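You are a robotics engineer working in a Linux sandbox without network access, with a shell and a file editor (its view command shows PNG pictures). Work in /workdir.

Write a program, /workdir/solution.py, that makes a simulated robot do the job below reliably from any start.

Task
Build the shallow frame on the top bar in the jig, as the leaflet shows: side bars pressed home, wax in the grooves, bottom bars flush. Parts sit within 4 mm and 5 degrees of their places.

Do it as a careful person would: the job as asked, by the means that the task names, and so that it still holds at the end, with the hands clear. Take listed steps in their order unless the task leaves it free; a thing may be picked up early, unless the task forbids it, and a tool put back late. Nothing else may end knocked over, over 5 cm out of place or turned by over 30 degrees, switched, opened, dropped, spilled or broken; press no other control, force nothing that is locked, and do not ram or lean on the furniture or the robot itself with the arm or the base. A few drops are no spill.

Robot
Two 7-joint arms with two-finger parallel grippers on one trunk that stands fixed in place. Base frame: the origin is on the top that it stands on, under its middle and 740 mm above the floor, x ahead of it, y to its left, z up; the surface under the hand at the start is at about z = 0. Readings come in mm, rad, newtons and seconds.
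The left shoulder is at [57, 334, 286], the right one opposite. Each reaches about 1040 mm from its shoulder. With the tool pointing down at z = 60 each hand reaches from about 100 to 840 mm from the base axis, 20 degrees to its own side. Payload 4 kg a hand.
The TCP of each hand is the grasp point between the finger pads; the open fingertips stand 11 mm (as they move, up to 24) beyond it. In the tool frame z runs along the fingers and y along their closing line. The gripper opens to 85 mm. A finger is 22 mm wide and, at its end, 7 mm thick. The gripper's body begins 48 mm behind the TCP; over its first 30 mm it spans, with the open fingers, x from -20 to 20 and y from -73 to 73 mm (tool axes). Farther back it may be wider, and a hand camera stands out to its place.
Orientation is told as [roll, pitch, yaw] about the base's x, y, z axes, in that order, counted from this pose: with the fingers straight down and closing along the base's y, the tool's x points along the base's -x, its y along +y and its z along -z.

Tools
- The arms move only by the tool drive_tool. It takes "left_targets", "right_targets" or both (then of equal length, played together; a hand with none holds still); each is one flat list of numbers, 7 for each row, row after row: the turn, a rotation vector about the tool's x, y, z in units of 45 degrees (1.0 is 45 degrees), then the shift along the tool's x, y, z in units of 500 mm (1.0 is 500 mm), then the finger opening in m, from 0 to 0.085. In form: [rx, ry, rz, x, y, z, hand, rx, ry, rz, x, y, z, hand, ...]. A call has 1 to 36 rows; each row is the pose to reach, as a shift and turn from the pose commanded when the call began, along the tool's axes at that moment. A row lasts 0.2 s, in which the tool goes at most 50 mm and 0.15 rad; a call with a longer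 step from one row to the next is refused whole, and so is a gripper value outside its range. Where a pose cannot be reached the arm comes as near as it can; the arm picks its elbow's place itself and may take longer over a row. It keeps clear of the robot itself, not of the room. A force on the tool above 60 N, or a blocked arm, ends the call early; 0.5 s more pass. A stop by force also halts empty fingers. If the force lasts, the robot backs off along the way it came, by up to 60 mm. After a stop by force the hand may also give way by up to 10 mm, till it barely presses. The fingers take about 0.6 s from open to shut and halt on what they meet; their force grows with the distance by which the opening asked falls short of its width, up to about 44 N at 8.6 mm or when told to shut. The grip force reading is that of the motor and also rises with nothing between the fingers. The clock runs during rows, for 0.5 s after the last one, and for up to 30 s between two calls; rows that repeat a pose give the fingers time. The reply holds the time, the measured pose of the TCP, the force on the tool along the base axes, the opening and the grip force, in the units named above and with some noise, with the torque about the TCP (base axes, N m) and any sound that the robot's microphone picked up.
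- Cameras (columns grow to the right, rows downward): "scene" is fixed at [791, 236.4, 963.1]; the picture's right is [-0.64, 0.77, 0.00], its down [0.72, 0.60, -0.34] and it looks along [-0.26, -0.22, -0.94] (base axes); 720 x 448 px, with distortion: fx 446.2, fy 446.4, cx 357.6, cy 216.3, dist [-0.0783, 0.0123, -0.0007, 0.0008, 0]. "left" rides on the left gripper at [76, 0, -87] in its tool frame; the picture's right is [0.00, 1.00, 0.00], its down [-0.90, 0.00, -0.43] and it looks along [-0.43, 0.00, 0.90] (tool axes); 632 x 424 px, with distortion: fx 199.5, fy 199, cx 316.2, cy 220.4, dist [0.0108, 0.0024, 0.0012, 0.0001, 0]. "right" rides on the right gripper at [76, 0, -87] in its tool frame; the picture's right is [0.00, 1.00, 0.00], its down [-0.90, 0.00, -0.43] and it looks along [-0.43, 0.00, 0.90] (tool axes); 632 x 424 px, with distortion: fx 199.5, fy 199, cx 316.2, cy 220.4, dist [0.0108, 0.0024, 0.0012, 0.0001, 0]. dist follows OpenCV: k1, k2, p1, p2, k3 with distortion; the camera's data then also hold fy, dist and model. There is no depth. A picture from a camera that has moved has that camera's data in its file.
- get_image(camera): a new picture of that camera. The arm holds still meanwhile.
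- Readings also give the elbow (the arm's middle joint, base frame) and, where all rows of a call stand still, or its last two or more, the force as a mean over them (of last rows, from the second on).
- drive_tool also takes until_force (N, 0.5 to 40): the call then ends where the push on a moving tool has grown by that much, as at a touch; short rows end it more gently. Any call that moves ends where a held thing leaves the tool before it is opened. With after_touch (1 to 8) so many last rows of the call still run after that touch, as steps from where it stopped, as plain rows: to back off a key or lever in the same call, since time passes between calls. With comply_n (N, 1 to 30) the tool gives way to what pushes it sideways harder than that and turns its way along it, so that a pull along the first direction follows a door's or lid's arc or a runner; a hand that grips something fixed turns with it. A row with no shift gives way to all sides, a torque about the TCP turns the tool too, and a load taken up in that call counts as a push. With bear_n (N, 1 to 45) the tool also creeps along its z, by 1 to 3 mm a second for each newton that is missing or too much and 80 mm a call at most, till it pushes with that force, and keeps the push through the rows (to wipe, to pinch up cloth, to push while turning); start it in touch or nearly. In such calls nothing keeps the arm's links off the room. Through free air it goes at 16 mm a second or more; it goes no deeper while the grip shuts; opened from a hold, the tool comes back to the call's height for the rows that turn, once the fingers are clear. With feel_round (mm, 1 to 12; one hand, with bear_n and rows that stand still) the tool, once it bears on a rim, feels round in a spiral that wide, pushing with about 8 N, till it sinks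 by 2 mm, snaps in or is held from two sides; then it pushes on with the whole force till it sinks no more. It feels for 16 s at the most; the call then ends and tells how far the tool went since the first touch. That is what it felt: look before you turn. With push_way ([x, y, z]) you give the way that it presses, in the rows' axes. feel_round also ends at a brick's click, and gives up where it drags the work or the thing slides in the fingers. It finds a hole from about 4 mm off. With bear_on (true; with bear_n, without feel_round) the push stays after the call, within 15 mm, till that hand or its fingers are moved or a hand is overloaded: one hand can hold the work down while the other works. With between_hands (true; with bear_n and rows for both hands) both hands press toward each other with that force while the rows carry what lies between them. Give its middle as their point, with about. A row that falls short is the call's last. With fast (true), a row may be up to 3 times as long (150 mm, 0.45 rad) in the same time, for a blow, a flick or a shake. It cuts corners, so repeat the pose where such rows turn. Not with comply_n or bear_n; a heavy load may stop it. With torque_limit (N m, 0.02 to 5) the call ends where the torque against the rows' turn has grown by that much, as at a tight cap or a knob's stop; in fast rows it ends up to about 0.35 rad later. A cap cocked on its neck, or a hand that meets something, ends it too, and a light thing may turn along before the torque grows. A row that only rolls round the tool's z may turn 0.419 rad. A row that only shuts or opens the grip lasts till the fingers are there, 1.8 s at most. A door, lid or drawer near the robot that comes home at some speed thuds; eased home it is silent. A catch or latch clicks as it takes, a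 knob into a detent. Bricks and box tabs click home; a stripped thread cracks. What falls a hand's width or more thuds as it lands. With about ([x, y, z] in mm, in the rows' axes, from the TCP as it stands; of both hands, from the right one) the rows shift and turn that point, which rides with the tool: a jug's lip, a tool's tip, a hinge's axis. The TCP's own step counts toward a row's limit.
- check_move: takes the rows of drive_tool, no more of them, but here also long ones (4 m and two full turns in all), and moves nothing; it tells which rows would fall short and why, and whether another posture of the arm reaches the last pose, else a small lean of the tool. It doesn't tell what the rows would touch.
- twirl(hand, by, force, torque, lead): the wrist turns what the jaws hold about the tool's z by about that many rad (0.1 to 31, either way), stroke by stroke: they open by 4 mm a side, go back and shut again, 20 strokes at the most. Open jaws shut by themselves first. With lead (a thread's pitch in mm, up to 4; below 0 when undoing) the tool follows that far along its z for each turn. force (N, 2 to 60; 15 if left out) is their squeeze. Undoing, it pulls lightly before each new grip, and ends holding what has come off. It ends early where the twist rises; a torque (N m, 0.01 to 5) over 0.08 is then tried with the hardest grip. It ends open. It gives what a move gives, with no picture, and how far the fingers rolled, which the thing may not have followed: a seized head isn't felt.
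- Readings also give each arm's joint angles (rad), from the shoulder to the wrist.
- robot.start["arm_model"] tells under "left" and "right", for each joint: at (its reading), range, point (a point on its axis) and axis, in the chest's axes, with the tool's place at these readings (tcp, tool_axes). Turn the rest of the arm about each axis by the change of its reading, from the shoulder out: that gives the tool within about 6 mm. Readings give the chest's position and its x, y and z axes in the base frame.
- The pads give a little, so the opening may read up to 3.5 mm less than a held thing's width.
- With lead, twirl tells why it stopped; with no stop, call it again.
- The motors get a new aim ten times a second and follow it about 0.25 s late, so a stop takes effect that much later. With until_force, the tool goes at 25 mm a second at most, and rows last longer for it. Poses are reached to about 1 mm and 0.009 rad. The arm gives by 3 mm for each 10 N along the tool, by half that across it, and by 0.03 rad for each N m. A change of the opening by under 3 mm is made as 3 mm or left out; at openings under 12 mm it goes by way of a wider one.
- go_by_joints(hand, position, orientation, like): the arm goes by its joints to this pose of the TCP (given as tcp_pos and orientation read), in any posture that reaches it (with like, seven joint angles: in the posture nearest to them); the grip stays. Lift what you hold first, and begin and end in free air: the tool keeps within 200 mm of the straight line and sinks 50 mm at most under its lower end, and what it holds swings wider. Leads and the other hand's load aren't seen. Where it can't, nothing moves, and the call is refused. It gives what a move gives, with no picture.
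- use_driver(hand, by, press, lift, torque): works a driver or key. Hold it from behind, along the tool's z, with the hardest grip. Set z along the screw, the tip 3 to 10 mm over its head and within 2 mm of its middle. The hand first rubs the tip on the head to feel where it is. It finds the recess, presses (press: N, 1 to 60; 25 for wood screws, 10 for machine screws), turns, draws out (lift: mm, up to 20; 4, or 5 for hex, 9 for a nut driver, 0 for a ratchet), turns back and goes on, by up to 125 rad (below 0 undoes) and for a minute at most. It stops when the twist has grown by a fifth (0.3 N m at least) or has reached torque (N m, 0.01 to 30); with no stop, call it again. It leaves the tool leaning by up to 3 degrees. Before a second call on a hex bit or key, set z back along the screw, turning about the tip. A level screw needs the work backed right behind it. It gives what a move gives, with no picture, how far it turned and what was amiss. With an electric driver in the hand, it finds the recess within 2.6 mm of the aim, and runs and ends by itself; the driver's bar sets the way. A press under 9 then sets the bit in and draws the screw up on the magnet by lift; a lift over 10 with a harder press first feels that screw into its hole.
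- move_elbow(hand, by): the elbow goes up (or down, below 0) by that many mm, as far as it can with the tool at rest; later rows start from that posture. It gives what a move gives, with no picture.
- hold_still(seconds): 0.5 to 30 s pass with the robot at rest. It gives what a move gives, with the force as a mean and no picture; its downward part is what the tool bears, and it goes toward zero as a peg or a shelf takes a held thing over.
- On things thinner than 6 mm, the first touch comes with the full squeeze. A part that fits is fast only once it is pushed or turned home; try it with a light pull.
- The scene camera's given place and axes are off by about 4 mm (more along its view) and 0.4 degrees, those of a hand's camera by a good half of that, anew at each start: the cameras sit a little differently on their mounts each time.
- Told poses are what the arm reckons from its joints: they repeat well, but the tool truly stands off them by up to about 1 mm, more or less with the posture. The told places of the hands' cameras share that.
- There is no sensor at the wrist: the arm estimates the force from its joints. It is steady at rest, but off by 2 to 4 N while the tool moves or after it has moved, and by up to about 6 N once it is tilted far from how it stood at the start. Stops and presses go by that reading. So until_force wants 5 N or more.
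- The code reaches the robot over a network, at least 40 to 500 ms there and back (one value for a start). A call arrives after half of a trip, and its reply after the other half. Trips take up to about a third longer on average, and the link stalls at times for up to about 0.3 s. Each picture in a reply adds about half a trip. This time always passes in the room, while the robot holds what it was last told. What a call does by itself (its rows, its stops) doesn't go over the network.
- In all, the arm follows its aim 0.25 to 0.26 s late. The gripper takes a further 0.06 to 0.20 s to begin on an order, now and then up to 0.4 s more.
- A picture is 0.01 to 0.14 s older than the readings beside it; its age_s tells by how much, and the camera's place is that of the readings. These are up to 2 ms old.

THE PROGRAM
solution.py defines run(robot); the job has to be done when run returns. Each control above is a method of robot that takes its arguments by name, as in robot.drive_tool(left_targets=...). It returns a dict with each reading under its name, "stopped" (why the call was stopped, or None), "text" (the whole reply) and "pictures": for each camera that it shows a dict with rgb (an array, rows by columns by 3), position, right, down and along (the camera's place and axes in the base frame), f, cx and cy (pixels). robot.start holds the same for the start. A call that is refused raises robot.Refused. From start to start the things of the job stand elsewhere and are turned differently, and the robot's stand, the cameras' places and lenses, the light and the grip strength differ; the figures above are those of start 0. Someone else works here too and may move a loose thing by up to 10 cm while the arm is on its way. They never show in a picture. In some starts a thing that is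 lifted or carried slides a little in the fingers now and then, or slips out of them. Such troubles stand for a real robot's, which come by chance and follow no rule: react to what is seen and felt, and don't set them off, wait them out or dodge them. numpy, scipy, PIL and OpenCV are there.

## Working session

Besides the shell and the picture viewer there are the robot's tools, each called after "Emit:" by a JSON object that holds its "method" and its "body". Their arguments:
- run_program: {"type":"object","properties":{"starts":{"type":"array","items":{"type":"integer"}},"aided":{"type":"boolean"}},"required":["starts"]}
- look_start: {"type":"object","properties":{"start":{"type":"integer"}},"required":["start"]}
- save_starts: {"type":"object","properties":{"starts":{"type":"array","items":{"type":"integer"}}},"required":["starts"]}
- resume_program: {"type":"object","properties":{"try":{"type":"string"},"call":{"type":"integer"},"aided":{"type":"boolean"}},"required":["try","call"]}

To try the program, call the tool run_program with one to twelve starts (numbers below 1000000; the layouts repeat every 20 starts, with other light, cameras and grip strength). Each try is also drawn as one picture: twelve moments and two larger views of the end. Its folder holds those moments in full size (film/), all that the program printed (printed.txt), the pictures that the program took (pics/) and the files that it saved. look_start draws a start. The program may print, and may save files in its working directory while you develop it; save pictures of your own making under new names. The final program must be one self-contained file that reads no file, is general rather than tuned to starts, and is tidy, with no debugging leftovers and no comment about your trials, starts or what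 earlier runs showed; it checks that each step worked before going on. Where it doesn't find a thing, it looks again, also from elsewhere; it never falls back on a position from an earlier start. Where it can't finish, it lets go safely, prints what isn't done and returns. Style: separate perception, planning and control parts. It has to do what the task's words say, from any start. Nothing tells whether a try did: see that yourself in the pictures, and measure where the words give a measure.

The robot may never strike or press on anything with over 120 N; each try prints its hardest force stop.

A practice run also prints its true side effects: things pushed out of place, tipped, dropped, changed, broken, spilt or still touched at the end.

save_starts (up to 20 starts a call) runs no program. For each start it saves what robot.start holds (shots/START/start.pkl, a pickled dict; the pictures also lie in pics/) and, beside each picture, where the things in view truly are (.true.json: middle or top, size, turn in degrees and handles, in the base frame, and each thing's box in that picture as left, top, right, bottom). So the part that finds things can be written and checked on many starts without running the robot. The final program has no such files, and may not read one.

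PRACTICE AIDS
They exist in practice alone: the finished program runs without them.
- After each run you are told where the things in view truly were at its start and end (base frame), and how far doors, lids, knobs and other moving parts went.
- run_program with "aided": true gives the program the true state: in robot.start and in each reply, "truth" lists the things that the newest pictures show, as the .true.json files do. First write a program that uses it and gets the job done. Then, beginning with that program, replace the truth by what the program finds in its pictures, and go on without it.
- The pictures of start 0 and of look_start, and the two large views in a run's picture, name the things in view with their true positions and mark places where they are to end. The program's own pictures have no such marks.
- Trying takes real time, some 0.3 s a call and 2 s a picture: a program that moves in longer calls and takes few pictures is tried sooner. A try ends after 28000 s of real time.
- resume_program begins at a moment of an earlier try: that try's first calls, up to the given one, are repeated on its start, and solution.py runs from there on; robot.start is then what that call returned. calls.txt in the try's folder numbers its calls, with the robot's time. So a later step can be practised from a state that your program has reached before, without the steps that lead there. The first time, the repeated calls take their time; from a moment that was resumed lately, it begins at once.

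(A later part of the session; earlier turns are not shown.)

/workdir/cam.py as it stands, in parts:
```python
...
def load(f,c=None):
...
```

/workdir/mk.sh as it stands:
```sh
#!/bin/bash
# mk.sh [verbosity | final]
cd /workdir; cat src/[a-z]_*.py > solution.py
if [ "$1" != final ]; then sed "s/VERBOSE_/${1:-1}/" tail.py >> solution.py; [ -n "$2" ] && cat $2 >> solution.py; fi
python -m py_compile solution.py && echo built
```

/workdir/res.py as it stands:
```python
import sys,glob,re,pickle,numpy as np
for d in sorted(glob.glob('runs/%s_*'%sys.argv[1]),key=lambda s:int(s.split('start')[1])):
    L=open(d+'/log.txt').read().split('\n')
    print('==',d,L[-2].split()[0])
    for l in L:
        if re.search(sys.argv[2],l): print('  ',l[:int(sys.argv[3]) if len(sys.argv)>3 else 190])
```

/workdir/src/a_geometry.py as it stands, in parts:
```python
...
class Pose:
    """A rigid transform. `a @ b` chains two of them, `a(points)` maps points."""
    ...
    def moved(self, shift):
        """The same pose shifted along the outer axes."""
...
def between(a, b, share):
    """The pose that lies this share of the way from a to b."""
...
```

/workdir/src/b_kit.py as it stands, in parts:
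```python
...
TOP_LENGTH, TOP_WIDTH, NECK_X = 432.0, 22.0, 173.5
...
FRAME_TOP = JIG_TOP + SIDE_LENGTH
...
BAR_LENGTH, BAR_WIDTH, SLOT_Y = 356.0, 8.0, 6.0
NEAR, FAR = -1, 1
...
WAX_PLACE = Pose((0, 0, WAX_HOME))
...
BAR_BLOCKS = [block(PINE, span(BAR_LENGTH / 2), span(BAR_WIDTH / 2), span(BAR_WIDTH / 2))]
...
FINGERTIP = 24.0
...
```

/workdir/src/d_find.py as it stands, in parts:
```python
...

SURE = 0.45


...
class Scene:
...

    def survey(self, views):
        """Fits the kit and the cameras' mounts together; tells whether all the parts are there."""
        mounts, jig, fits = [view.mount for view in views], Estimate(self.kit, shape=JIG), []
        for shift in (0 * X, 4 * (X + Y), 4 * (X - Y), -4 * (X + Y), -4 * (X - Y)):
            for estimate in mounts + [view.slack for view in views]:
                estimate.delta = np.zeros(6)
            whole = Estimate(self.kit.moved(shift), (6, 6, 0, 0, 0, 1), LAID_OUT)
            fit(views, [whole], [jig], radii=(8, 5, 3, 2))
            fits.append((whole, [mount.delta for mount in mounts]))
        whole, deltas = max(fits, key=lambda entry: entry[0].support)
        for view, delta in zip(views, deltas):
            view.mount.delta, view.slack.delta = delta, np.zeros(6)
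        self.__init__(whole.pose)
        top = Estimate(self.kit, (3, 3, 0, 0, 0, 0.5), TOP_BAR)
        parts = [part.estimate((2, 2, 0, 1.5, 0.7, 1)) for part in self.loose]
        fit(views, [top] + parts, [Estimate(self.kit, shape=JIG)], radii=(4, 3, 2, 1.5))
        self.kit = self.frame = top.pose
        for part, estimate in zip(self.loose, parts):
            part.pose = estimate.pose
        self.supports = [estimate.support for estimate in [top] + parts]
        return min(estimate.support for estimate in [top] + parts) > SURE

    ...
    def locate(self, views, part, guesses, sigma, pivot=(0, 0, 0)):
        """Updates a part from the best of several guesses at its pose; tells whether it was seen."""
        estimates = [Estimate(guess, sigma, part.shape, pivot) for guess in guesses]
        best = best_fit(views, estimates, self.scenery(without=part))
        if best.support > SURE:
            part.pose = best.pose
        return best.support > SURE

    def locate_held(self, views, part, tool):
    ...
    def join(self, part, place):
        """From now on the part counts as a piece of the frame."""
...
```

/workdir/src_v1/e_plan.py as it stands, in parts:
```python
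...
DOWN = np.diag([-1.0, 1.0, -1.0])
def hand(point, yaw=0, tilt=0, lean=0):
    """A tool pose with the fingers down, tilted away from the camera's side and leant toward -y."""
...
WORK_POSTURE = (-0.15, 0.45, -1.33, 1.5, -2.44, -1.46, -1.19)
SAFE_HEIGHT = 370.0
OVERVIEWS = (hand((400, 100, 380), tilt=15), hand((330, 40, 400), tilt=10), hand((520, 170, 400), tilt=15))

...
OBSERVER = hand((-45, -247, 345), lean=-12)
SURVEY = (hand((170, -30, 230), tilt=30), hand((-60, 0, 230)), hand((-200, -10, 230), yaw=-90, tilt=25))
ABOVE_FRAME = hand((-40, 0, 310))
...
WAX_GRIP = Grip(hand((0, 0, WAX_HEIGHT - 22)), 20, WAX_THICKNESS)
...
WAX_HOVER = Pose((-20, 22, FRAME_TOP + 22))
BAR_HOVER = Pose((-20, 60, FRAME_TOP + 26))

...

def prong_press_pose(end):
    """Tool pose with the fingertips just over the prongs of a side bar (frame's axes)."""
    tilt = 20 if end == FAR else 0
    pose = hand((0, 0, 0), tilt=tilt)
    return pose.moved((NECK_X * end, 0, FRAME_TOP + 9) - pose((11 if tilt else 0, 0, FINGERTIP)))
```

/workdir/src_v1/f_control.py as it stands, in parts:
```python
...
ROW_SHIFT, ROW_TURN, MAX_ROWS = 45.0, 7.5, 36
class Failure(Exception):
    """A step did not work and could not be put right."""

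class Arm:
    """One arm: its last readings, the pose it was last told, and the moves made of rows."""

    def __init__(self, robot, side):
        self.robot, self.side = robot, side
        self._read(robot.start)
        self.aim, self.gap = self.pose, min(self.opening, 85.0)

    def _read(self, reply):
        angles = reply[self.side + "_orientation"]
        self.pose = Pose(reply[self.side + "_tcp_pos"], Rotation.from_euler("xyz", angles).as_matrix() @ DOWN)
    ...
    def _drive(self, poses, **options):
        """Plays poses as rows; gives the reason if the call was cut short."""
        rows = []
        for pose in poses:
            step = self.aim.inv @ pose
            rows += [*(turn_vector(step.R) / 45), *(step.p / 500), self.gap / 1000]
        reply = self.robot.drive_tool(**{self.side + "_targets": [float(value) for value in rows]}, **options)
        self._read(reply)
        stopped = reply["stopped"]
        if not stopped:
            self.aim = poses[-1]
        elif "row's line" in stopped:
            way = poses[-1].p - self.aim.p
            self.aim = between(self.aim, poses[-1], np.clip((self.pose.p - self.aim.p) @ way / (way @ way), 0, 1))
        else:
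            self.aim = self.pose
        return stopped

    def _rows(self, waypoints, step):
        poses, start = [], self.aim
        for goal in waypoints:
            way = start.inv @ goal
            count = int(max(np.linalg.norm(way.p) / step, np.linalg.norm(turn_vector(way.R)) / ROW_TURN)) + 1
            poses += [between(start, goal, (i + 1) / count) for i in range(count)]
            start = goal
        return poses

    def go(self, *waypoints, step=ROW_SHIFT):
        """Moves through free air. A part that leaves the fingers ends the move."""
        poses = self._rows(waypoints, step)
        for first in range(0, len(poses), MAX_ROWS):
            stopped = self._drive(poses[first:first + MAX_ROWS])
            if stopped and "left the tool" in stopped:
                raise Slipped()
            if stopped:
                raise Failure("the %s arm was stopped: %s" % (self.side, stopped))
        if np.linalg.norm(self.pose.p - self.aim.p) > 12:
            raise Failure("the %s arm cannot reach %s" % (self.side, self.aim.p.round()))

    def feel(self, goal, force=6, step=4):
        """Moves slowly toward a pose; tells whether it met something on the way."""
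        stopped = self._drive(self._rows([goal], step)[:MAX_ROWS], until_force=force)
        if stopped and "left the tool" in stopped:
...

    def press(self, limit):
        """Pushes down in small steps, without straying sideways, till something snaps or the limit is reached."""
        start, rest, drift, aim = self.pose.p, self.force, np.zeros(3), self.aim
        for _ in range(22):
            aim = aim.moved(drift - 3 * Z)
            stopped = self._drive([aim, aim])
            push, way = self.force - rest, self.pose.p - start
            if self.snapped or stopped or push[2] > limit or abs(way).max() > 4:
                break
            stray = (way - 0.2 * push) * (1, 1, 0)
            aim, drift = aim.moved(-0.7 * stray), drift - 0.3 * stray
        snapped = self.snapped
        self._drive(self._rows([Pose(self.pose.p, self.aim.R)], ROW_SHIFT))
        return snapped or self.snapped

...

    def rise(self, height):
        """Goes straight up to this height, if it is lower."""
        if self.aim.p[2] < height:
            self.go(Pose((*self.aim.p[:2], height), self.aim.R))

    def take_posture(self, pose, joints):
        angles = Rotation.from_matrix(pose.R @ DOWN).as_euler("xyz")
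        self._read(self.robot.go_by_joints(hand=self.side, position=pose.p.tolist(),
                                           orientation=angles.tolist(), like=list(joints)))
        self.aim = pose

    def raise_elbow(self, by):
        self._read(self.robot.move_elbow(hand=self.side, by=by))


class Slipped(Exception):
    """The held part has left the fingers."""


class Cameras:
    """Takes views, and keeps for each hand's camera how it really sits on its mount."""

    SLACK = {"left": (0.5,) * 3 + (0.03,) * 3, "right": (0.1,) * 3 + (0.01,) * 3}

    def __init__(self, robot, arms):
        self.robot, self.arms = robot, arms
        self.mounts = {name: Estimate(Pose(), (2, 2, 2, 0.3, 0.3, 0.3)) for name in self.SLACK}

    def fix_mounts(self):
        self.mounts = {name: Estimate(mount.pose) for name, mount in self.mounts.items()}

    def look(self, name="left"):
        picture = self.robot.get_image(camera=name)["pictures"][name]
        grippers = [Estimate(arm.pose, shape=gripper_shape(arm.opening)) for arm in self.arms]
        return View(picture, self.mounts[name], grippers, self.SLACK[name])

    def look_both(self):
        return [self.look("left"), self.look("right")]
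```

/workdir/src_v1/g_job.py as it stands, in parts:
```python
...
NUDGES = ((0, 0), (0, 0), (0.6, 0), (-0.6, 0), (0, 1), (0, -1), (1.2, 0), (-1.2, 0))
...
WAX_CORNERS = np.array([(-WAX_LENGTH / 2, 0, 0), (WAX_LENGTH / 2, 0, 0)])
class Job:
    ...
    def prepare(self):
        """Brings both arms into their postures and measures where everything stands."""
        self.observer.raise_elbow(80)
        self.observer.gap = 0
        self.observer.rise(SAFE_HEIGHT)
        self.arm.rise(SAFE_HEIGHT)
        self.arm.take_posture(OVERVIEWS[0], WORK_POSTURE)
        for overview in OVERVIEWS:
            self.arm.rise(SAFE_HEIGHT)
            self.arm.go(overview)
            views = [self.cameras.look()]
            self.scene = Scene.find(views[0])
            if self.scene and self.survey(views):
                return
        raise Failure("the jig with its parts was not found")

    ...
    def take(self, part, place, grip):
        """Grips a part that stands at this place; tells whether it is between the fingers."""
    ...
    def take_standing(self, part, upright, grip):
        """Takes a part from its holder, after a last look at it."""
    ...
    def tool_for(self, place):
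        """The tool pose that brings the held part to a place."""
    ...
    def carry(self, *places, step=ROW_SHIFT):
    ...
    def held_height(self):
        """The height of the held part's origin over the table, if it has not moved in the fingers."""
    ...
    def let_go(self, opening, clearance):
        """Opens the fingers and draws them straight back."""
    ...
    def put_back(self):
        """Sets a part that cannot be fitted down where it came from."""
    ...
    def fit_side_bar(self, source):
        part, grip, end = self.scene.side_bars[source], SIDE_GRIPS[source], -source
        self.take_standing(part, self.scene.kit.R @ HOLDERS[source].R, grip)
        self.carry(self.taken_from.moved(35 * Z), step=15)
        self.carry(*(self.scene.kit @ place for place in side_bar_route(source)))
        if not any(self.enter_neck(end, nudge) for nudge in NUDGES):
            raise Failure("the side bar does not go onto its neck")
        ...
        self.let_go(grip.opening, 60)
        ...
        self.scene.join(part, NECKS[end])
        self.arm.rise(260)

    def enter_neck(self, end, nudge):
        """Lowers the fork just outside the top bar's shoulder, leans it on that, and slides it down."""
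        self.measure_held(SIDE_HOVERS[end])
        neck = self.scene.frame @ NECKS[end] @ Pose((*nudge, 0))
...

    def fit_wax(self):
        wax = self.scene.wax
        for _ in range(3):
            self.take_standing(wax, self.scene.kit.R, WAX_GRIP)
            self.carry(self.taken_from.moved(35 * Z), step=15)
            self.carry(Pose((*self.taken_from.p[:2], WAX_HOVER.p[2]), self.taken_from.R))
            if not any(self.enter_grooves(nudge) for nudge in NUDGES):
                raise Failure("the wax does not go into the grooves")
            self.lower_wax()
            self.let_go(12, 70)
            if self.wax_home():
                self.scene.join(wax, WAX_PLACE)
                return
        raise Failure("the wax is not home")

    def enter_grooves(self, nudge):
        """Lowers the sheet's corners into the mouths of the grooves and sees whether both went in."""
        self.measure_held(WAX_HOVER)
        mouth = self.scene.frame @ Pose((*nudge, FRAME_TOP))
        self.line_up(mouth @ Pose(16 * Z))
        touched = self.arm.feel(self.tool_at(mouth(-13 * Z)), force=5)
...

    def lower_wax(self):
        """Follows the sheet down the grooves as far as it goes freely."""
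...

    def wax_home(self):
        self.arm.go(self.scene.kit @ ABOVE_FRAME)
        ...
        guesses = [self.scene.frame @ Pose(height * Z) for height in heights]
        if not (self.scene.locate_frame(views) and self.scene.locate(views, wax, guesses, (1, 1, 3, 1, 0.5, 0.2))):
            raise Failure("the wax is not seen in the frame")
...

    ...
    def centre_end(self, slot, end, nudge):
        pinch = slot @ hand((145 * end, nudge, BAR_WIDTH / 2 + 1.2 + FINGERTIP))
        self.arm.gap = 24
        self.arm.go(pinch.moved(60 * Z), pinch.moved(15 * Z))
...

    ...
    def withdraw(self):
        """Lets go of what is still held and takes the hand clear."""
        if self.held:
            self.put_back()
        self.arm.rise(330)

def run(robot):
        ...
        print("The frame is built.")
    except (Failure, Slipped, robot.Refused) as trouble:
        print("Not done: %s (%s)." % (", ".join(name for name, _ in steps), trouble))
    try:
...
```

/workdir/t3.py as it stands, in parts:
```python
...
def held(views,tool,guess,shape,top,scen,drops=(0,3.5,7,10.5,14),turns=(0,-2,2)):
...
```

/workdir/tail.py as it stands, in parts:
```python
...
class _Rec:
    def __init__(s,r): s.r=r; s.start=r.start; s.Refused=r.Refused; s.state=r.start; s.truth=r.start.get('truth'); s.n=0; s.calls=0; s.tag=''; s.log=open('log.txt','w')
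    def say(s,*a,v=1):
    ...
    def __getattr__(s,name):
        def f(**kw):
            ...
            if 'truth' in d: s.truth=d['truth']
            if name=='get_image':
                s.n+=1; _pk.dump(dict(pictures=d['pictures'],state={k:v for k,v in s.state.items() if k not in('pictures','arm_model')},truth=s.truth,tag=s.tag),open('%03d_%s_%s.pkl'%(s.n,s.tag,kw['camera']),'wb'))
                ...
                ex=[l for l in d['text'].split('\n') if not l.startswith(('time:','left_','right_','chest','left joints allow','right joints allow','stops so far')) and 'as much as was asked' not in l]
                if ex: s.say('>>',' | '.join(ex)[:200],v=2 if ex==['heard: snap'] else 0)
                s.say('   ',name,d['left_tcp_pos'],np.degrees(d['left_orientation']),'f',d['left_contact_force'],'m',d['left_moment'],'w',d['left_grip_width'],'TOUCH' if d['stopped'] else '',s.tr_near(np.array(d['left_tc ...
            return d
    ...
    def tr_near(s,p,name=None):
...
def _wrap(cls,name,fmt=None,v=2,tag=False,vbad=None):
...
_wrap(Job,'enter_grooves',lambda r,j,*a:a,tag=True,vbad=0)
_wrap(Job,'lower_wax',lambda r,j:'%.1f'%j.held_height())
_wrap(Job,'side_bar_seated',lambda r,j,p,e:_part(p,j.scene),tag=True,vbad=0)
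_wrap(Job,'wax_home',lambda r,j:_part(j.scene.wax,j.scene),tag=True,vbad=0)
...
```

```bash
cd /workdir && python - <<'EOF'
import pickle,numpy as np
np.set_printoptions(precision=2,suppress=True,linewidth=200)
for s in range(20):
    d=pickle.load(open('shots/%d/start.pkl'%s,'rb'))
    print(s,d['left_tcp_pos'],np.array(d['left_joint angles']),d['left_elbow'],d['right_tcp_pos'],np.array(d['right_joint angles']),d['right_elbow'])
import glob
for r in ('024_start0','024_start12','024_start9'):
  for f in sorted(glob.glob('runs/%s/*.pkl'%r))[:20:]:
    d=pickle.load(open(f,'rb')); st=d['state']
    if 'left' in f and r!='024_start9': print(f[5:],st['left_tcp_pos'],np.array(st['left_joint angles']),st['left_elbow'],np.array(st['right_joint angles']),st['right_elbow'])
EOF
```

```text
0 [402.2, 223.6, 358.5] [-0.71  0.47 -1.54  1.55  0.47  1.57  2.32] [193.0, 459.0, 663.9] [420.5, -187.6, 321.8] [-0.26  0.28 -0.83  1.58  0.21  1.37  2.54] [168.0, -365.8, 691.0]
1 [416.1, 194.2, 291.8] [-0.02  0.23 -0.47  1.68  0.11  1.26  2.67] [153.0, 338.0, 695.9] [435.7, -146.9, 272.9] [ 0.01  0.36 -0.62  1.6   0.22  1.25  2.48] [204.9, -336.0, 681.1]
2 [427.0, 169.3, 314.5] [-0.1   0.29 -0.68  1.55  0.19  1.36  2.54] [177.0, 349.1, 690.0] [437.0, -143.8, 271.7] [ 0.01  0.37 -0.62  1.6   0.22  1.25  2.47] [207.0, -335.0, 680.1]
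3 [416.3, 194.9, 332.9] [-0.47  0.36 -1.16  1.56  0.33  1.44  2.43] [184.2, 403.0, 681.0] [422.9, -180.0, 337.2] [-0.35  0.35 -1.03  1.51  0.29  1.45  2.45] [186.1, -383.9, 683.8]
4 [470.4, 273.3, 335.3] [-0.53  0.4  -1.    1.46  0.34  1.47  2.68] [192.9, 417.8, 675.0] [439.0, -135.5, 265.8] [ 0.01  0.39 -0.66  1.59  0.25  1.24  2.43] [218.1, -335.0, 676.0]
5 [426.2, 172.6, 277.9] [-0.    0.29 -0.53  1.66  0.15  1.24  2.58] [178.1, 335.9, 689.9] [444.3, -118.4, 316.6] [ 0.09  0.38 -0.6   1.43  0.21  1.4   2.44] [211.1, -321.9, 678.9]
6 [492.0, 230.6, 273.1] [-0.35  0.49 -0.89  1.52  0.39  1.32  2.56] [240.8, 402.9, 658.9] [435.3, -147.8, 316.3] [-0.04  0.34 -0.7   1.5   0.22  1.38  2.48] [195.9, -342.9, 684.1]
7 [468.6, 274.5, 297.9] [-0.61  0.49 -1.15  1.55  0.45  1.39  2.57] [212.0, 447.1, 660.0] [440.8, -130.1, 260.3] [ 0.04  0.41 -0.64  1.59  0.26  1.23  2.42] [223.2, -331.1, 673.9]
8 [468.8, 274.6, 327.7] [-0.65  0.51 -1.26  1.48  0.48  1.5   2.54] [214.0, 458.0, 655.9] [524.8, -246.5, 268.3] [-0.34  0.56 -0.88  1.43  0.44  1.35  2.59] [266.0, -411.9, 644.1]
9 [502.5, 206.2, 292.5] [-0.34  0.57 -1.04  1.41  0.48  1.43  2.44] [267.8, 411.9, 643.0] [497.4, -220.4, 255.9] [-0.33  0.54 -0.92  1.53  0.44  1.29  2.5 ] [258.1, -406.0, 649.1]
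10 [476.0, 261.9, 312.1] [-0.4   0.38 -0.81  1.5   0.28  1.38  2.72] [197.1, 396.0, 678.1] [439.0, -136.6, 344.5] [-0.01  0.35 -0.7   1.4   0.22  1.47  2.46] [198.9, -338.1, 682.9]
11 [427.8, 167.0, 296.2] [-0.11  0.32 -0.71  1.6   0.21  1.31  2.51] [185.9, 351.1, 687.1] [435.0, -149.7, 355.3] [ 0.04  0.3  -0.56  1.4   0.16  1.49  2.54] [180.0, -331.0, 688.9]
12 [467.0, 278.5, 270.5] [ 2.37 -0.86  1.43  1.68  0.85  1.61  2.16] [294.8, 541.0, 564.2] [436.7, -143.4, 304.0] [-0.05  0.36 -0.71  1.52  0.23  1.35  2.45] [202.9, -344.1, 681.0]
13 [480.0, 254.7, 339.4] [-0.46  0.43 -1.    1.4   0.36  1.5   2.63] [209.9, 413.8, 670.0] [441.4, -129.5, 301.9] [ 0.01  0.38 -0.68  1.49  0.24  1.35  2.43] [213.1, -335.0, 678.2]
14 [522.1, 293.9, 281.8] [-0.57  0.64 -1.16  1.42  0.59  1.45  2.56] [264.0, 471.0, 626.0] [437.7, -139.2, 352.5] [ 0.07  0.31 -0.56  1.39  0.16  1.49  2.52] [187.0, -327.0, 687.1]
15 [416.2, 195.9, 275.8] [-0.16  0.27 -0.66  1.71  0.17  1.22  2.6 ] [166.1, 353.9, 693.1] [492.8, -229.1, 308.8] [-0.36  0.48 -0.95  1.43  0.39  1.43  2.56] [235.0, -406.1, 661.0]
16 [411.2, 205.6, 320.7] [-0.1   0.19 -0.54  1.63  0.1   1.35  2.69] [137.0, 344.0, 699.1] [441.8, -129.0, 302.7] [ 0.05  0.37 -0.63  1.49  0.22  1.35  2.45] [209.0, -330.1, 679.9]
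17 [471.2, 270.9, 329.0] [-0.52  0.4  -0.97  1.47  0.33  1.45  2.68] [194.0, 415.0, 674.9] [434.5, -150.2, 324.4] [-0.05  0.33 -0.7   1.49  0.21  1.4   2.49] [192.0, -343.9, 685.1]
18 [416.8, 195.4, 330.0] [-0.49  0.38 -1.19  1.57  0.35  1.43  2.42] [187.0, 408.1, 678.8] [501.7, -208.8, 271.0] [-0.32  0.56 -0.98  1.47  0.47  1.36  2.46] [266.1, -408.0, 643.8]
19 [420.6, 186.2, 320.4] [-0.05  0.24 -0.55  1.58  0.13  1.36  2.63] [155.1, 340.9, 696.1] [415.2, -198.1, 333.7] [-0.33  0.27 -0.89  1.57  0.21  1.41  2.57] [156.9, -372.0, 692.9]
024_start0/001_prepare_left.pkl [400.1, 100.0, 379.8] [-0.32  0.33 -1.4   1.55 -2.58 -1.42 -1.11] [179.8, 380.1, 685.9] [-0.02  0.21 -0.51  1.45  0.1   1.51  2.66] [145.1, -337.9, 697.9]
024_start0/003_prepare_left.pkl [748.5, -1.5, 230.9] [ 0.25  1.01 -0.92  0.88 -1.97 -1.2  -1.  ] [404.9, 249.9, 514.0] [-0.19  0.44 -0.48  1.25 -0.01  1.45  2.9 ] [231.0, -368.8, 669.1]
024_start0/004_prepare_left.pkl [518.6, 29.1, 229.4] [ 0.09  0.87 -1.12  1.2  -2.37 -1.49 -1.09] [378.0, 309.1, 560.0] [-0.19  0.44 -0.48  1.25 -0.01  1.45  2.9 ] [230.3, -369.1, 669.0]
024_start0/005_prepare_left.pkl [378.8, 19.6, 229.8] [-0.35  1.02 -1.75  1.9  -2.14 -1.11 -0.02] [388.1, 465.0, 513.1] [-0.19  0.43 -0.48  1.25 -0.01  1.45  2.9 ] [230.3, -369.1, 669.0]
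024_start0/006_take_standing_left.pkl [344.7, -4.3, 181.1] [-0.26  1.01 -1.63  2.03 -2.02 -0.95 -0.19] [398.1, 432.0, 515.2] [-0.19  0.44 -0.48  1.25 -0.01  1.45  2.9 ] [230.3, -369.1, 669.0]
024_start0/008_measure_held_left.pkl [753.5, 54.7, 158.0] [ 0.09  1.11 -1.03  1.   -1.88 -1.17 -1.01] [432.9, 304.0, 477.9] [-0.19  0.44 -0.48  1.25 -0.    1.45  2.9 ] [230.8, -368.9, 668.9]
024_start0/010_side_bar_seated_left.pkl [727.6, 32.4, 178.1] [ 0.13  1.06 -1.03  1.03 -1.91 -1.2  -1.06] [422.1, 292.0, 497.1] [-0.19  0.44 -0.48  1.25 -0.    1.45  2.9 ] [230.8, -368.9, 668.9]
024_start0/012_take_standing_left.pkl [775.8, -35.1, 185.1] [ 0.31  1.12 -0.92  0.85 -1.79 -1.12 -1.11] [420.9, 223.0, 472.9] [-0.19  0.44 -0.48  1.25 -0.    1.45  2.9 ] [230.8, -368.9, 668.9]
024_start0/014_measure_held_left.pkl [406.9, 55.2, 166.5] [-0.55  1.23 -1.69  2.05 -1.97 -0.9   0.07] [389.9, 546.9, 432.1] [-0.19  0.43 -0.48  1.25 -0.    1.45  2.9 ] [229.9, -368.9, 669.0]
024_start0/016_side_bar_seated_left.pkl [406.6, 66.7, 182.7] [-0.59  1.2  -1.72  2.05 -2.02 -0.91  0.11] [376.0, 557.8, 444.9] [-0.19  0.44 -0.48  1.25 -0.    1.45  2.9 ] [231.2, -368.9, 668.8]
024_start0/018_take_standing_left.pkl [579.7, -34.2, 180.6] [ 0.3   1.06 -1.01  0.85 -2.31 -1.54 -0.99] [412.0, 231.0, 494.9] [-0.19  0.43 -0.48  1.25 -0.    1.45  2.9 ] [230.0, -368.9, 669.1]
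024_start0/020_measure_held_left.pkl [559.7, 54.9, 277.7] [ 0.09  0.87 -1.11  0.98 -2.39 -1.64 -0.93] [378.1, 310.1, 561.0] [-0.19  0.44 -0.48  1.25 -0.    1.45  2.9 ] [231.0, -369.0, 668.9]
024_start12/001_prepare_left.pkl [400.1, 99.8, 379.9] [-0.32  0.33 -1.41  1.55 -2.58 -1.42 -1.11] [179.9, 380.9, 685.7] [ 0.13  0.29 -0.45  1.35  0.12  1.54  2.56] [176.9, -320.1, 690.0]
024_start12/003_prepare_left.pkl [647.4, -0.2, 230.9] [ 0.2   0.84 -0.94  1.3  -1.96 -1.14 -1.29] [365.3, 278.1, 571.1] [-0.2   0.18 -0.41  1.58 -0.13  1.36  2.97] [129.1, -350.2, 699.9]
024_start12/004_prepare_left.pkl [417.3, 31.8, 230.8] [ 0.04  0.73 -1.19  1.52 -2.46 -1.35 -1.28] [335.0, 328.0, 603.9] [-0.2   0.18 -0.41  1.58 -0.13  1.36  2.97] [129.1, -350.2, 699.9]
024_start12/005_prepare_left.pkl [277.4, 21.5, 229.9] [-0.34  0.91 -1.86  2.13 -2.14 -1.02 -0.31] [365.1, 450.9, 549.1] [-0.2   0.18 -0.41  1.58 -0.13  1.36  2.97] [129.1, -350.2, 699.9]
024_start12/006_take_standing_left.pkl [245.7, -5.9, 181.5] [-0.17  0.86 -1.67  2.23 -1.97 -0.83 -0.55] [368.0, 395.1, 565.1] [-0.2   0.18 -0.41  1.58 -0.13  1.36  2.97] [129.1, -350.2, 699.9]
024_start12/008_measure_held_left.pkl [654.1, 54.3, 158.0] [ 0.04  0.94 -1.01  1.41 -1.88 -1.08 -1.31] [396.8, 324.1, 537.1] [-0.2   0.18 -0.41  1.58 -0.13  1.36  2.97] [129.1, -350.2, 699.9]
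024_start12/010_side_bar_seated_left.pkl [631.1, 31.3, 183.0] [ 0.08  0.91 -1.03  1.37 -1.95 -1.15 -1.3 ] [387.9, 311.1, 548.9] [-0.2   0.18 -0.41  1.58 -0.13  1.36  2.97] [129.1, -350.2, 699.9]
024_start12/012_take_standing_left.pkl [675.6, -35.1, 183.8] [ 0.27  0.97 -0.93  1.27 -1.74 -1.11 -1.45] [393.8, 247.1, 528.0] [-0.2   0.18 -0.41  1.58 -0.13  1.36  2.97] [129.1, -350.2, 699.9]
024_start12/014_measure_held_left.pkl [307.0, 54.3, 166.0] [-0.55  1.11 -1.72  2.33 -1.84 -0.76 -0.29] [373.0, 535.2, 478.9] [-0.2   0.18 -0.41  1.58 -0.13  1.36  2.97] [129.1, -350.2, 699.9]
024_start12/016_side_bar_seated_left.pkl [306.1, 63.3, 187.9] [-0.57  1.07 -1.8   2.3  -1.97 -0.83 -0.22] [360.0, 538.9, 495.0] [-0.2   0.18 -0.41  1.58 -0.13  1.36  2.97] [129.1, -350.2, 699.9]
024_start12/018_take_standing_left.pkl [480.7, -35.2, 180.8] [ 0.26  0.91 -1.01  1.25 -2.39 -1.37 -1.23] [379.1, 256.0, 550.1] [-0.2   0.18 -0.41  1.58 -0.13  1.36  2.97] [129.1, -350.2, 699.9]
024_start12/020_measure_held_left.pkl [460.3, 54.4, 278.5] [ 0.01  0.7  -1.16  1.35 -2.51 -1.49 -1.12] [327.0, 338.1, 611.0] [-0.2   0.18 -0.41  1.58 -0.13  1.36  2.97] [129.1, -350.2, 699.9]
```

```bash
cd /workdir && cat > ed.py <<'EOF'
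def sub(f,a,b):
    f='/workdir/'+f; s=open(f).read(); assert s.count(a)==1,(f,s.count(a),a[:80]); open(f,'w').write(s.replace(a,b))
def cut(f,a,z,b):
    """replace from the start of a up to (not including) z"""
    f='/workdir/'+f; s=open(f).read(); assert s.count(a)==1,(f,s.count(a),a); i=s.index(a); j=s.index(z,i+1) if z else len(s); open(f,'w').write(s[:i]+b+s[j:])
EOF
python - <<'EOF'
from ed import *
f='src/f_control.py'
sub(f,'''class Slipped(Exception):
    """The held part has left the fingers."""


class Cameras''','class Cameras')
sub(f,'''

class Arm:''','''

class Slipped(Failure):
    """The held part has left the fingers."""


class Arm:''')
cut(f,'''        stopped = reply["stopped"]''','    def _rows','''        stopped = reply["stopped"] or ("out of reach" in reply["text"] and "the pose is out of reach") or None
        if not stopped:
            self.aim = poses[-1]
        elif "row's line" in stopped:
            way = poses[-1].p - self.aim.p
            self.aim = between(self.aim, poses[-1], np.clip((self.pose.p - self.aim.p) @ way / (way @ way), 0, 1))
        else:
            self.aim = self.pose
        if stopped and "left the tool" in stopped:
            raise Slipped("a part slipped from the fingers")
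        return stopped

''')
cut(f,'''            if stopped and "left the tool" in stopped:
                raise Slipped()
            if stopped:''','    def press','''            if stopped:
                raise Failure("the %s arm was stopped: %s" % (self.side, stopped))

    def feel(self, goal, force=6, step=4):
        """Moves slowly toward a pose; tells whether it met something on the way."""
        return bool(self._drive(self._rows([goal], step)[:MAX_ROWS], until_force=force))

''')
cut(f,'    def rise(','    def raise_elbow','''    def rise(self, height):
        """Goes straight up to this height, or as near to it as the arm reaches."""
        if self.aim.p[2] < height:
            self._drive(self._rows([Pose((*self.aim.p[:2], height), self.aim.R)], ROW_SHIFT))

    def take_posture(self, pose, joints):
        """Goes to a pose in the posture nearest to these joint angles; tells whether there was a way."""
        angles = Rotation.from_matrix(pose.R @ DOWN).as_euler("xyz")
        try:
            self._read(self.robot.go_by_joints(hand=self.side, position=pose.p.tolist(),
                                               orientation=angles.tolist(), like=list(joints)))
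        except self.robot.Refused:
            return False
        self.aim = pose
        return True

''')
f='src/e_plan.py'
sub(f,'''SAFE_HEIGHT = 370.0
''','''STRAIGHT_WRIST = hand((600, 170, 480), tilt=60)
SAFE_HEIGHT = 370.0
''')
sub(f,'''SURVEY = (''','''TO_NEAR_END = (hand((-290, -200, 345), yaw=45), hand((-305, -10, 330), yaw=90), hand((-305, -10, 215), yaw=90))
SURVEY = (''')
sub(f,'''def prong_press_pose(end):''','''def centring_pose(end, nudge):
    """Tool pose with the fingertips beside a bottom bar that lies on the prongs (slot's axes)."""
    pose = hand((0, 0, 0), tilt=20 if end == FAR else 0)
    return pose.moved((145 * end, nudge, BAR_WIDTH / 2 + 1.2) - pose((-11, 0, FINGERTIP)) * (0, 0, 1)
                      - pose((0, 0, FINGERTIP)) * (1, 0, 0))


def prong_press_pose(end):''')
f='src/d_find.py'
sub(f,'''        if best.support > SURE:
            part.pose = best.pose
        return best.support > SURE
''','''        seen = best.support > (SURE_OF_BAR if part.blocks is BAR_BLOCKS else SURE)
        if seen:
            part.pose = best.pose
        return seen
''')
sub(f,'SURE = 0.45\n','SURE, SURE_OF_BAR = 0.45, 0.7\n')
f='src/g_job.py'
sub(f,'''        self.arm.take_posture(OVERVIEWS[0], WORK_POSTURE)
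''','''        self.flip_wrist()
''')
sub(f,'''    def survey(self''','''    def flip_wrist(self):
        for pose in (OVERVIEWS[0], STRAIGHT_WRIST, *OVERVIEWS):
            if self.arm.take_posture(pose, WORK_POSTURE):
                return
            self.arm.go(STRAIGHT_WRIST)
        raise Failure("the arm found no way into its working posture")

    def survey(self''')
sub(f,'''            raise Slipped()''','''            raise Slipped("a part slipped from the fingers")''')
sub(f,'''        if not any(self.enter_neck(end''','''        if end == NEAR:
            self.observer.go(*(self.scene.kit @ pose for pose in TO_NEAR_END))
        if not any(self.enter_neck(end''')
sub(f,'''        self.arm.rise(260)

    def enter_neck''','''        self.arm.rise(260)
        if end == NEAR:
            self.observer.go(*(self.scene.kit @ pose for pose in (*TO_NEAR_END[::-1], OBSERVER)))

    def enter_neck''')
cut(f,'    def fit_wax','    def enter_grooves','''    def fit_wax(self):
        wax = self.scene.wax
        self.take_standing(wax, self.scene.kit.R, WAX_GRIP)
        self.carry(self.taken_from.moved(35 * Z), step=15)
        self.carry(Pose((*self.taken_from.p[:2], WAX_HOVER.p[2]), self.taken_from.R))
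        if not any(self.enter_grooves(nudge) for nudge in NUDGES):
            raise Failure("the wax does not go into the grooves")
        for height in (115, WAX_RELEASE):
            if self.arm.feel(self.tool_for(self.scene.frame @ Pose(height * Z)), force=5, step=4):
                self.arm.go(self.arm.aim.moved(4 * Z))
                break
        for _ in range(5):
            self.let_go(12, 70)
            if self.wax_home():
                self.scene.join(wax, WAX_PLACE)
                return
            self.ease_wax()
        raise Failure("the wax is not home")

''')
cut(f,'    def lower_wax','    def wax_home','''    def ease_wax(self):
        """Takes hold of a sheet that hangs askew in the grooves, and sets it level so that it can slide on."""
        wax = self.scene.wax
        height = (self.scene.frame.inv @ wax.pose)(WAX_CORNERS)[:, 2].max()
        self.arm.gap = WAX_GRIP.opening
        if not self.take(wax, wax.pose, WAX_GRIP):
            raise Failure("the wax could not be taken again")
        self.carry(self.scene.frame @ Pose((height + 3) * Z), step=3)

''')
sub(f,'(1, 1, 3, 1, 0.5, 0.2))):','(0.7, 0.3, 3, 0.1, 0.7, 0.05))):')
sub(f,'''        pinch = slot @ hand((145 * end, nudge, BAR_WIDTH / 2 + 1.2 + FINGERTIP))
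''','''        pinch = slot @ centring_pose(end, nudge)
''')
sub(f,'''        if self.held:
            self.put_back()''','''        if self.held and self.arm.opening > 0.3:
            self.put_back()''')
sub(f,'except (Failure, Slipped, robot.Refused) as trouble:\n        print("Not','except (Failure, robot.Refused) as trouble:\n        print("Not')
sub(f,'except (Failure, Slipped, robot.Refused) as trouble:\n        print("The h','except (Failure, robot.Refused) as trouble:\n        print("The h')
sub('src/e_plan.py','''BAR_HOVER =''','''WAX_RELEASE = 86.0
BAR_HOVER =''')
sub('tail.py',"_wrap(Job,'lower_wax',lambda r,j:'%.1f'%j.held_height())\n","_wrap(Job,'ease_wax',v=0)\n")
sub('tail.py',"if name=='get_image':","if name=='get_image':")
sub('tail.py',"v=2 if ex==['heard: snap'] else 0)","v=2 if ex==['heard: snap'] or name=='move_elbow' else 0)")
sub('tail.py',"s.tr_near(np.array(d['left_tcp_pos'])) if s.job.held else '',v=3)","s.tr_near(np.array(d['left_tcp_pos'])) if s.job.held else '',v=0 if 'left the tool' in d['text'] else 3)")
EOF
python - <<'EOF'
exec(open('/workdir/dev.py').read())
p=centring_pose(FAR,0); print(p.p,p([[11,0,24],[-11,0,24],[0,0,24]])); p=prong_press_pose(FAR); print(p([[11,0,24],[-11,0,24]]))
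EOF
```

```text
[136.79   0.    23.99] [[134.66   0.    -2.32]
 [155.34   0.     5.2 ]
 [145.     0.     1.44]]
[[173.5    0.   163.  ]
 [194.17   0.   170.52]]
```

```bash
cd /workdir && python - <<'EOF'
from ed import *
cut('src/e_plan.py','def centring_pose',None,'''def fingertips_at(point, end):
    """Tool pose whose lowest fingertip corners are at a point near one end of the frame."""
    pose = hand((0, 0, 0), tilt=20 if end == FAR else 0)
    return pose.moved(point - pose((11 if end == FAR else 0, 0, FINGERTIP)))
''')
f='src/g_job.py'
sub(f,'slot @ centring_pose(end, nudge)','slot @ fingertips_at((140 * end, nudge, BAR_WIDTH / 2 + 1.2), end)')
sub(f,'prong_press_pose(end)','fingertips_at((NECK_X * end, 0, FRAME_TOP + 9), end)')
sub('tail.py',"                s.say('   ',name,","""                if s.slip: s.say('   landed',[(t['centre'],t['yaw'],t['tilt'],t['foot_top_z']) for t in s.truth or [] if s.slip in t['name']],v=0); s.slip=None
                if 'left the tool' in d['text']: s.slip=s.job.held.name.split()[0]
                s.say('   ',name,""")
sub('tail.py',"s.tag='';","s.tag=''; s.slip=None;")
EOF
./mk.sh 0
```

```text
built
```

Emit:
{"method": "run_program", "body": {"starts": [2,12,9,10], "aided": true}}

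```text
start 2: the program ran to its end; ended at 109 s after 79 calls; force stops 0; side effects: none; picture: runs/025_start2/film.png
truly, at the start (base frame, mm): wax foundation sheet middle [580.0, -37.0, 70.0], turned 180.0 degrees; frame bottom bar middle [534.0, 153.0, 14.0], turned -164.0 degrees; frame bottom bar middle [582.0, 68.0, 18.0], turned 179.0 degrees; frame side bar middle [815.0, -35.0, 78.0], turned -90.0 degrees; frame side bar middle [345.0, -35.0, 78.0], turned -90.0 degrees; frame top bar middle [580.0, 32.0, 23.0], turned 180.0 degrees; leaflet middle [704.0, -274.0, 133.0], turned -160.0 degrees
truly, at the end (base frame, mm): wax foundation sheet middle [580.0, -37.0, 70.0], turned 180.0 degrees; frame bottom bar middle [534.0, 153.0, 14.0], turned -164.0 degrees; frame bottom bar middle [582.0, 68.0, 18.0], turned 179.0 degrees; frame side bar middle [406.0, 32.0, 84.0], turned -180.0 degrees; frame side bar middle [753.0, 32.0, 84.0], turned 0.0 degrees; frame top bar middle [580.0, 32.0, 23.0], turned -180.0 degrees
76#49 >> the right upper arm leant on something, up to 30 N
89#65 side_bar_seated -> False side bar sup 0.59 centre [406.   35.7  79.9] rel [-172.6    2.2   10.2] [-0.57, 0.35, -1.06] | [406.0, 32.0, 84.0] y-180.0 t0 z[15.0, 154.0]
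100#72 press -> False 
103#73 press_prongs -> False 
108#77 >> the right upper arm leant on something, up to 53 N | hardest press of base, trunk or arm so far: 32 N | stopped in row 11 (right hand): the arm was blocked (upper arm on something outside); the comman
Not done: the near side bar, the wax, the first bottom bar, the second bottom bar (the right arm was stopped: stopped in row 11 (right hand): the arm was blocked (upper arm on something outside); the commanded pose is now the measured one).
109#78 >> the right upper arm leant on something, up to 16 N | hardest press of base, trunk or arm so far: 32 N

start 12: the program ran to its end; ended at 90 s after 54 calls; force stops 0; side effects: none; picture: runs/025_start12/film.png
truly, at the start (base frame, mm): wax foundation sheet middle [480.0, -37.0, 70.0], turned 180.0 degrees; frame bottom bar middle [452.0, 164.0, 4.0], turned 171.0 degrees; frame bottom bar middle [480.0, 77.0, 18.0], turned 180.0 degrees; frame side bar middle [715.0, -35.0, 78.0], turned -90.0 degrees; frame side bar middle [245.0, -35.0, 78.0], turned -90.0 degrees; leaflet middle [418.0, -263.0, 133.0], turned 159.0 degrees; frame top bar middle [480.0, 32.0, 23.0], turned 180.0 degrees
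truly, at the end (base frame, mm): wax foundation sheet middle [480.0, -37.0, 70.0], turned 180.0 degrees; frame bottom bar middle [452.0, 164.0, 4.0], turned 171.0 degrees; frame bottom bar middle [480.0, 77.0, 18.0], turned 180.0 degrees; frame side bar middle [715.0, -34.0, 78.0], turned -90.0 degrees; frame side bar middle [653.0, 31.0, 84.0], turned 0.0 degrees; leaflet middle [418.0, -263.0, 133.0], turned 159.0 degrees; frame top bar middle [480.0, 32.0, 23.0], turned 180.0 degrees
79#49 >> the right upper arm leant on something, up to 17 N | stopped in row 5 (right hand): the arm was blocked (upper arm on something outside); the commanded pose is now the measured one
Not done: the near side bar, the wax, the first bottom bar, the second bottom bar (the right arm was stopped: stopped in row 5 (right hand): the arm was blocked (upper arm on something outside); the commanded pose is now the measured one).

start 9: the program ran to its end; ended at 101 s after 66 calls; force stops 0; side effects: none; picture: runs/025_start9/film.png
truly, at the start (base frame, mm): wax foundation sheet middle [580.0, -37.0, 70.0], turned 180.0 degrees; frame bottom bar middle [606.0, 155.0, 12.0], turned -168.0 degrees; frame bottom bar middle [580.0, 77.0, 18.0], turned 180.0 degrees; frame side bar middle [815.0, -35.0, 78.0], turned -90.0 degrees; frame side bar middle [345.0, -35.0, 78.0], turned -90.0 degrees; leaflet middle [524.0, -262.0, 133.0], turned -172.0 degrees; frame top bar middle [580.0, 32.0, 23.0], turned 180.0 degrees
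truly, at the end (base frame, mm): wax foundation sheet middle [580.0, -37.0, 70.0], turned 180.0 degrees; frame bottom bar middle [606.0, 155.0, 12.0], turned -168.0 degrees; frame bottom bar middle [580.0, 77.0, 18.0], turned 180.0 degrees; frame side bar middle [406.0, 32.0, 84.0], turned -180.0 degrees; frame side bar middle [753.0, 32.0, 84.0], turned 0.0 degrees; frame top bar middle [580.0, 32.0, 23.0], turned 180.0 degrees; leaflet middle [524.0, -262.0, 133.0], turned -172.0 degrees
80#48 >> the right upper arm leant on something, up to 24 N
99#65 >> the right upper arm leant on something, up to 48 N | hardest press of base, trunk or arm so far: 43 N | stopped in row 11 (right hand): the arm was blocked (upper arm on something outside); the comman
Not done: the near side bar, the wax, the first bottom bar, the second bottom bar (the right arm was stopped: stopped in row 11 (right hand): the arm was blocked (upper arm on something outside); the commanded pose is now the measured one).
101#66 >> hardest press of base, trunk or arm so far: 43 N

start 10: the program ran to its end; ended at 101 s after 66 calls; force stops 0; side effects: none; picture: runs/025_start10/film.png
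truly, at the start (base frame, mm): wax foundation sheet middle [580.0, -37.0, 70.0], turned 180.0 degrees; frame bottom bar middle [580.0, 127.0, 13.0], turned -175.0 degrees; frame bottom bar middle [579.0, 71.0, 18.0], turned 178.0 degrees; frame side bar middle [815.0, -35.0, 78.0], turned -90.0 degrees; frame side bar middle [345.0, -35.0, 78.0], turned -90.0 degrees; leaflet middle [583.0, -265.0, 133.0], turned 165.0 degrees; frame top bar middle [580.0, 32.0, 23.0], turned 180.0 degrees
truly, at the end (base frame, mm): wax foundation sheet middle [580.0, -37.0, 70.0], turned 180.0 degrees; frame bottom bar middle [580.0, 127.0, 13.0], turned -175.0 degrees; frame bottom bar middle [579.0, 71.0, 18.0], turned 178.0 degrees; frame side bar middle [407.0, 32.0, 84.0], turned 180.0 degrees; frame side bar middle [754.0, 32.0, 84.0], turned 0.0 degrees; frame top bar middle [580.0, 32.0, 23.0], turned 180.0 degrees; leaflet middle [583.0, -265.0, 133.0], turned 165.0 degrees
80#47 >> the right upper arm leant on something, up to 5 N
100#65 >> the right upper arm leant on something, up to 42 N | hardest press of base, trunk or arm so far: 31 N | stopped in row 11 (right hand): the arm was blocked (upper arm on something outside); the comman
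Not done: the near side bar, the wax, the first bottom bar, the second bottom bar (the right arm was stopped: stopped in row 11 (right hand): the arm was blocked (upper arm on something outside); the commanded pose is now the measured one).
101#66 >> the right upper arm leant on something, up to 15 N | hardest press of base, trunk or arm so far: 31 N
```

```bash
cd /workdir && python - <<'EOF'
import pickle,numpy as np,glob
np.set_printoptions(precision=2,suppress=True,linewidth=200)
for r in ('025_start2','025_start9','025_start10'):
  for f in sorted(glob.glob('runs/%s/*.pkl'%r))[12:16:2]:
    d=pickle.load(open(f,'rb')); st=d['state']
    print(f[5:],st['right_tcp_pos'],np.array(st['right_joint angles']),st['right_elbow'])
EOF
python res.py 025 'locate_held|enter_neck|seated' 200; rm -f v/a.png; python - <<'EOF'
import cv2,pickle,glob,numpy as np
f=sorted(glob.glob('/workdir/runs/025_start2/*.pkl'))
ims=[list(pickle.load(open(f[i],'rb'))['pictures'].values())[0]['rgb'][:,:,::-1] for i in (14,16)]
g=sorted(glob.glob('/workdir/runs/025_start2/film/*'))
print(g)
cv2.imwrite('/workdir/v/a.png',np.hstack(ims))
EOF
```

```text
025_start2/013_take_standing_right.pkl [533.6, -217.4, 345.2] [-0.1   0.42 -0.33  1.25 -0.07  1.45  2.95] [228.0, -353.0, 671.2]
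025_start2/015_measure_held_right.pkl [274.0, 22.3, 215.3] [ 0.21  0.86 -1.51  1.73  0.87  1.43  2.85] [369.8, -275.1, 565.1]
025_start9/013_take_standing_right.pkl [532.2, -216.5, 345.0] [-0.04  0.41 -0.22  1.26 -0.12  1.45  2.99] [224.1, -342.1, 672.9]
025_start9/015_measure_held_right.pkl [273.4, 22.2, 214.7] [ 0.22  0.85 -1.5   1.73  0.86  1.41  2.85] [366.1, -274.1, 569.0]
025_start10/013_take_standing_right.pkl [535.3, -215.3, 345.4] [-0.13  0.43 -0.39  1.24 -0.04  1.45  2.91] [231.2, -358.9, 669.1]
025_start10/015_measure_held_right.pkl [276.7, 22.5, 214.2] [ 0.21  0.87 -1.52  1.72  0.88  1.43  2.84] [372.1, -273.8, 563.0]
== runs/025_start2 109#78
   44#26 locate_held -> True side bar sup 0.77 centre [752.   55.8 114.9] rel [173.8  22.8  44.9] [0.0, -1.31, 0.17] | [753.0, 54.0, 115.0] y0.0 t1 z[45.0, 185.0]
   49#30 enter_neck -> True (1, (0, 0))
   56#39 side_bar_seated -> True side bar sup 0.78 centre [752.7  33.   84.9] rel [173.3  -0.2  14.9] [-0.15, -0.26, 0.21] | [753.0, 32.0, 84.0] y0.0 t0 z[15.0, 154.0]
   76#52 locate_held -> True side bar sup 0.69 centre [404.4  52.8 117.5] rel [-173.8   19.8   47.7] [-0.33, 0.05, 0.0] | [407.0, 52.0, 117.0] y-180.0 t0 z[48.0, 187.0]
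   82#56 enter_neck -> True (-1, (0, 0))
   89#65 side_bar_seated -> False side bar sup 0.59 centre [406.   35.7  79.9] rel [-172.6    2.2   10.2] [-0.57, 0.35, -1.06] | [406.0, 32.0, 84.0] y-180.0 t0 z[15.0, 154.0]
   103#75 side_bar_seated -> True side bar sup 0.58 centre [405.7  35.5  81.4] rel [-172.9    1.8   11.7] [-0.68, 0.37, -1.67] | [406.0, 32.0, 84.0] y-180.0 t0 z[15.0, 154.0]
== runs/025_start9 101#66
   46#25 locate_held -> True side bar sup 0.84 centre [750.4  53.5 118.5] rel [173.3  22.2  48.6] [0.46, -1.13, 0.04] | [752.0, 54.0, 119.0] y0.0 t0 z[49.0, 189.0]
   52#29 enter_neck -> True (1, (0, 0))
   60#38 side_bar_seated -> True side bar sup 0.86 centre [751.8  31.3  84.5] rel [174.   -0.3  14.6] [0.11, -0.53, 0.08] | [753.0, 31.0, 84.0] y0.0 t0 z[15.0, 154.0]
   81#51 locate_held -> True side bar sup 0.64 centre [406.2  48.5 115.6] rel [-172.8   19.7   45.5] [-0.1, -0.25, -0.14] | [406.0, 51.0, 116.0] y180.0 t0 z[46.0, 186.0]
   87#55 enter_neck -> True (-1, (0, 0))
   94#63 side_bar_seated -> True side bar sup 0.65 centre [405.2  29.7  83.5] rel [-175.2    0.1   13.6] [-0.55, 0.95, -0.16] | [406.0, 32.0, 84.0] y-180.0 t0 z[15.0, 154.0]
== runs/025_start10 101#66
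   47#25 locate_held -> True side bar sup 0.76 centre [752.7  54.2 118.5] rel [173.7  21.4  48.4] [-0.34, -0.71, -0.14] | [753.0, 54.0, 118.0] y0.0 t0 z[48.0, 187.0]
   53#29 enter_neck -> True (1, (0, 0))
   60#37 side_bar_seated -> True side bar sup 0.83 centre [753.5  32.2  84.9] rel [174.1  -0.2  14.7] [-0.04, -0.43, 0.07] | [754.0, 31.0, 84.0] y0.0 t0 z[15.0, 154.0]
   81#50 locate_held -> True side bar sup 0.58 centre [405.   51.8 117. ] rel [-174.2   20.9   47.1] [-0.29, 0.26, 0.31] | [406.0, 52.0, 118.0] y180.0 t0 z[48.0, 188.0]
   88#54 enter_neck -> True (-1, (0, 0))
   95#63 side_bar_seated -> True side bar sup 0.56 centre [406.3  32.6  83.6] rel [-172.4    2.2   13.9] [0.4, -0.17, -2.67] | [407.0, 32.0, 84.0] y180.0 t0 z[15.0, 154.0]
== runs/025_start12 90#54
   44#25 locate_held -> True side bar sup 0.73 centre [651.9  56.  113.6] rel [173.5  22.9  43.7] [0.03, -2.1, -0.52] | [652.0, 55.0, 113.0] y0.0 t2 z[43.0, 183.0]
   50#29 enter_neck -> True (1, (0, 0))
   59#39 side_bar_seated -> True side bar sup 0.78 centre [653.5  32.2  84.8] rel [173.5  -1.1  14.8] [-0.09, -0.82, 0.03] | [653.0, 31.0, 84.0] y0.0 t0 z[15.0, 154.0]
['/workdir/runs/025_start2/film/00_0s.png', '/workdir/runs/025_start2/film/01_16s.png', '/workdir/runs/025_start2/film/02_23s.png', '/workdir/runs/025_start2/film/03_34s.png', '/workdir/runs/025_start2/film/04_48s.png', '/workdir/runs/025_start2/film/05_54s.png', '/workdir/runs/025_start2/film/06_66s.png', '/workdir/runs/025_start2/film/07_71s.png', '/workdir/runs/025_start2/film/08_82s.png', '/workdir/runs/025_start2/film/09_95s.png', '/workdir/runs/025_start2/film/10_100s.png', '/workdir/runs/025_start2/film/11_109s.png']
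```

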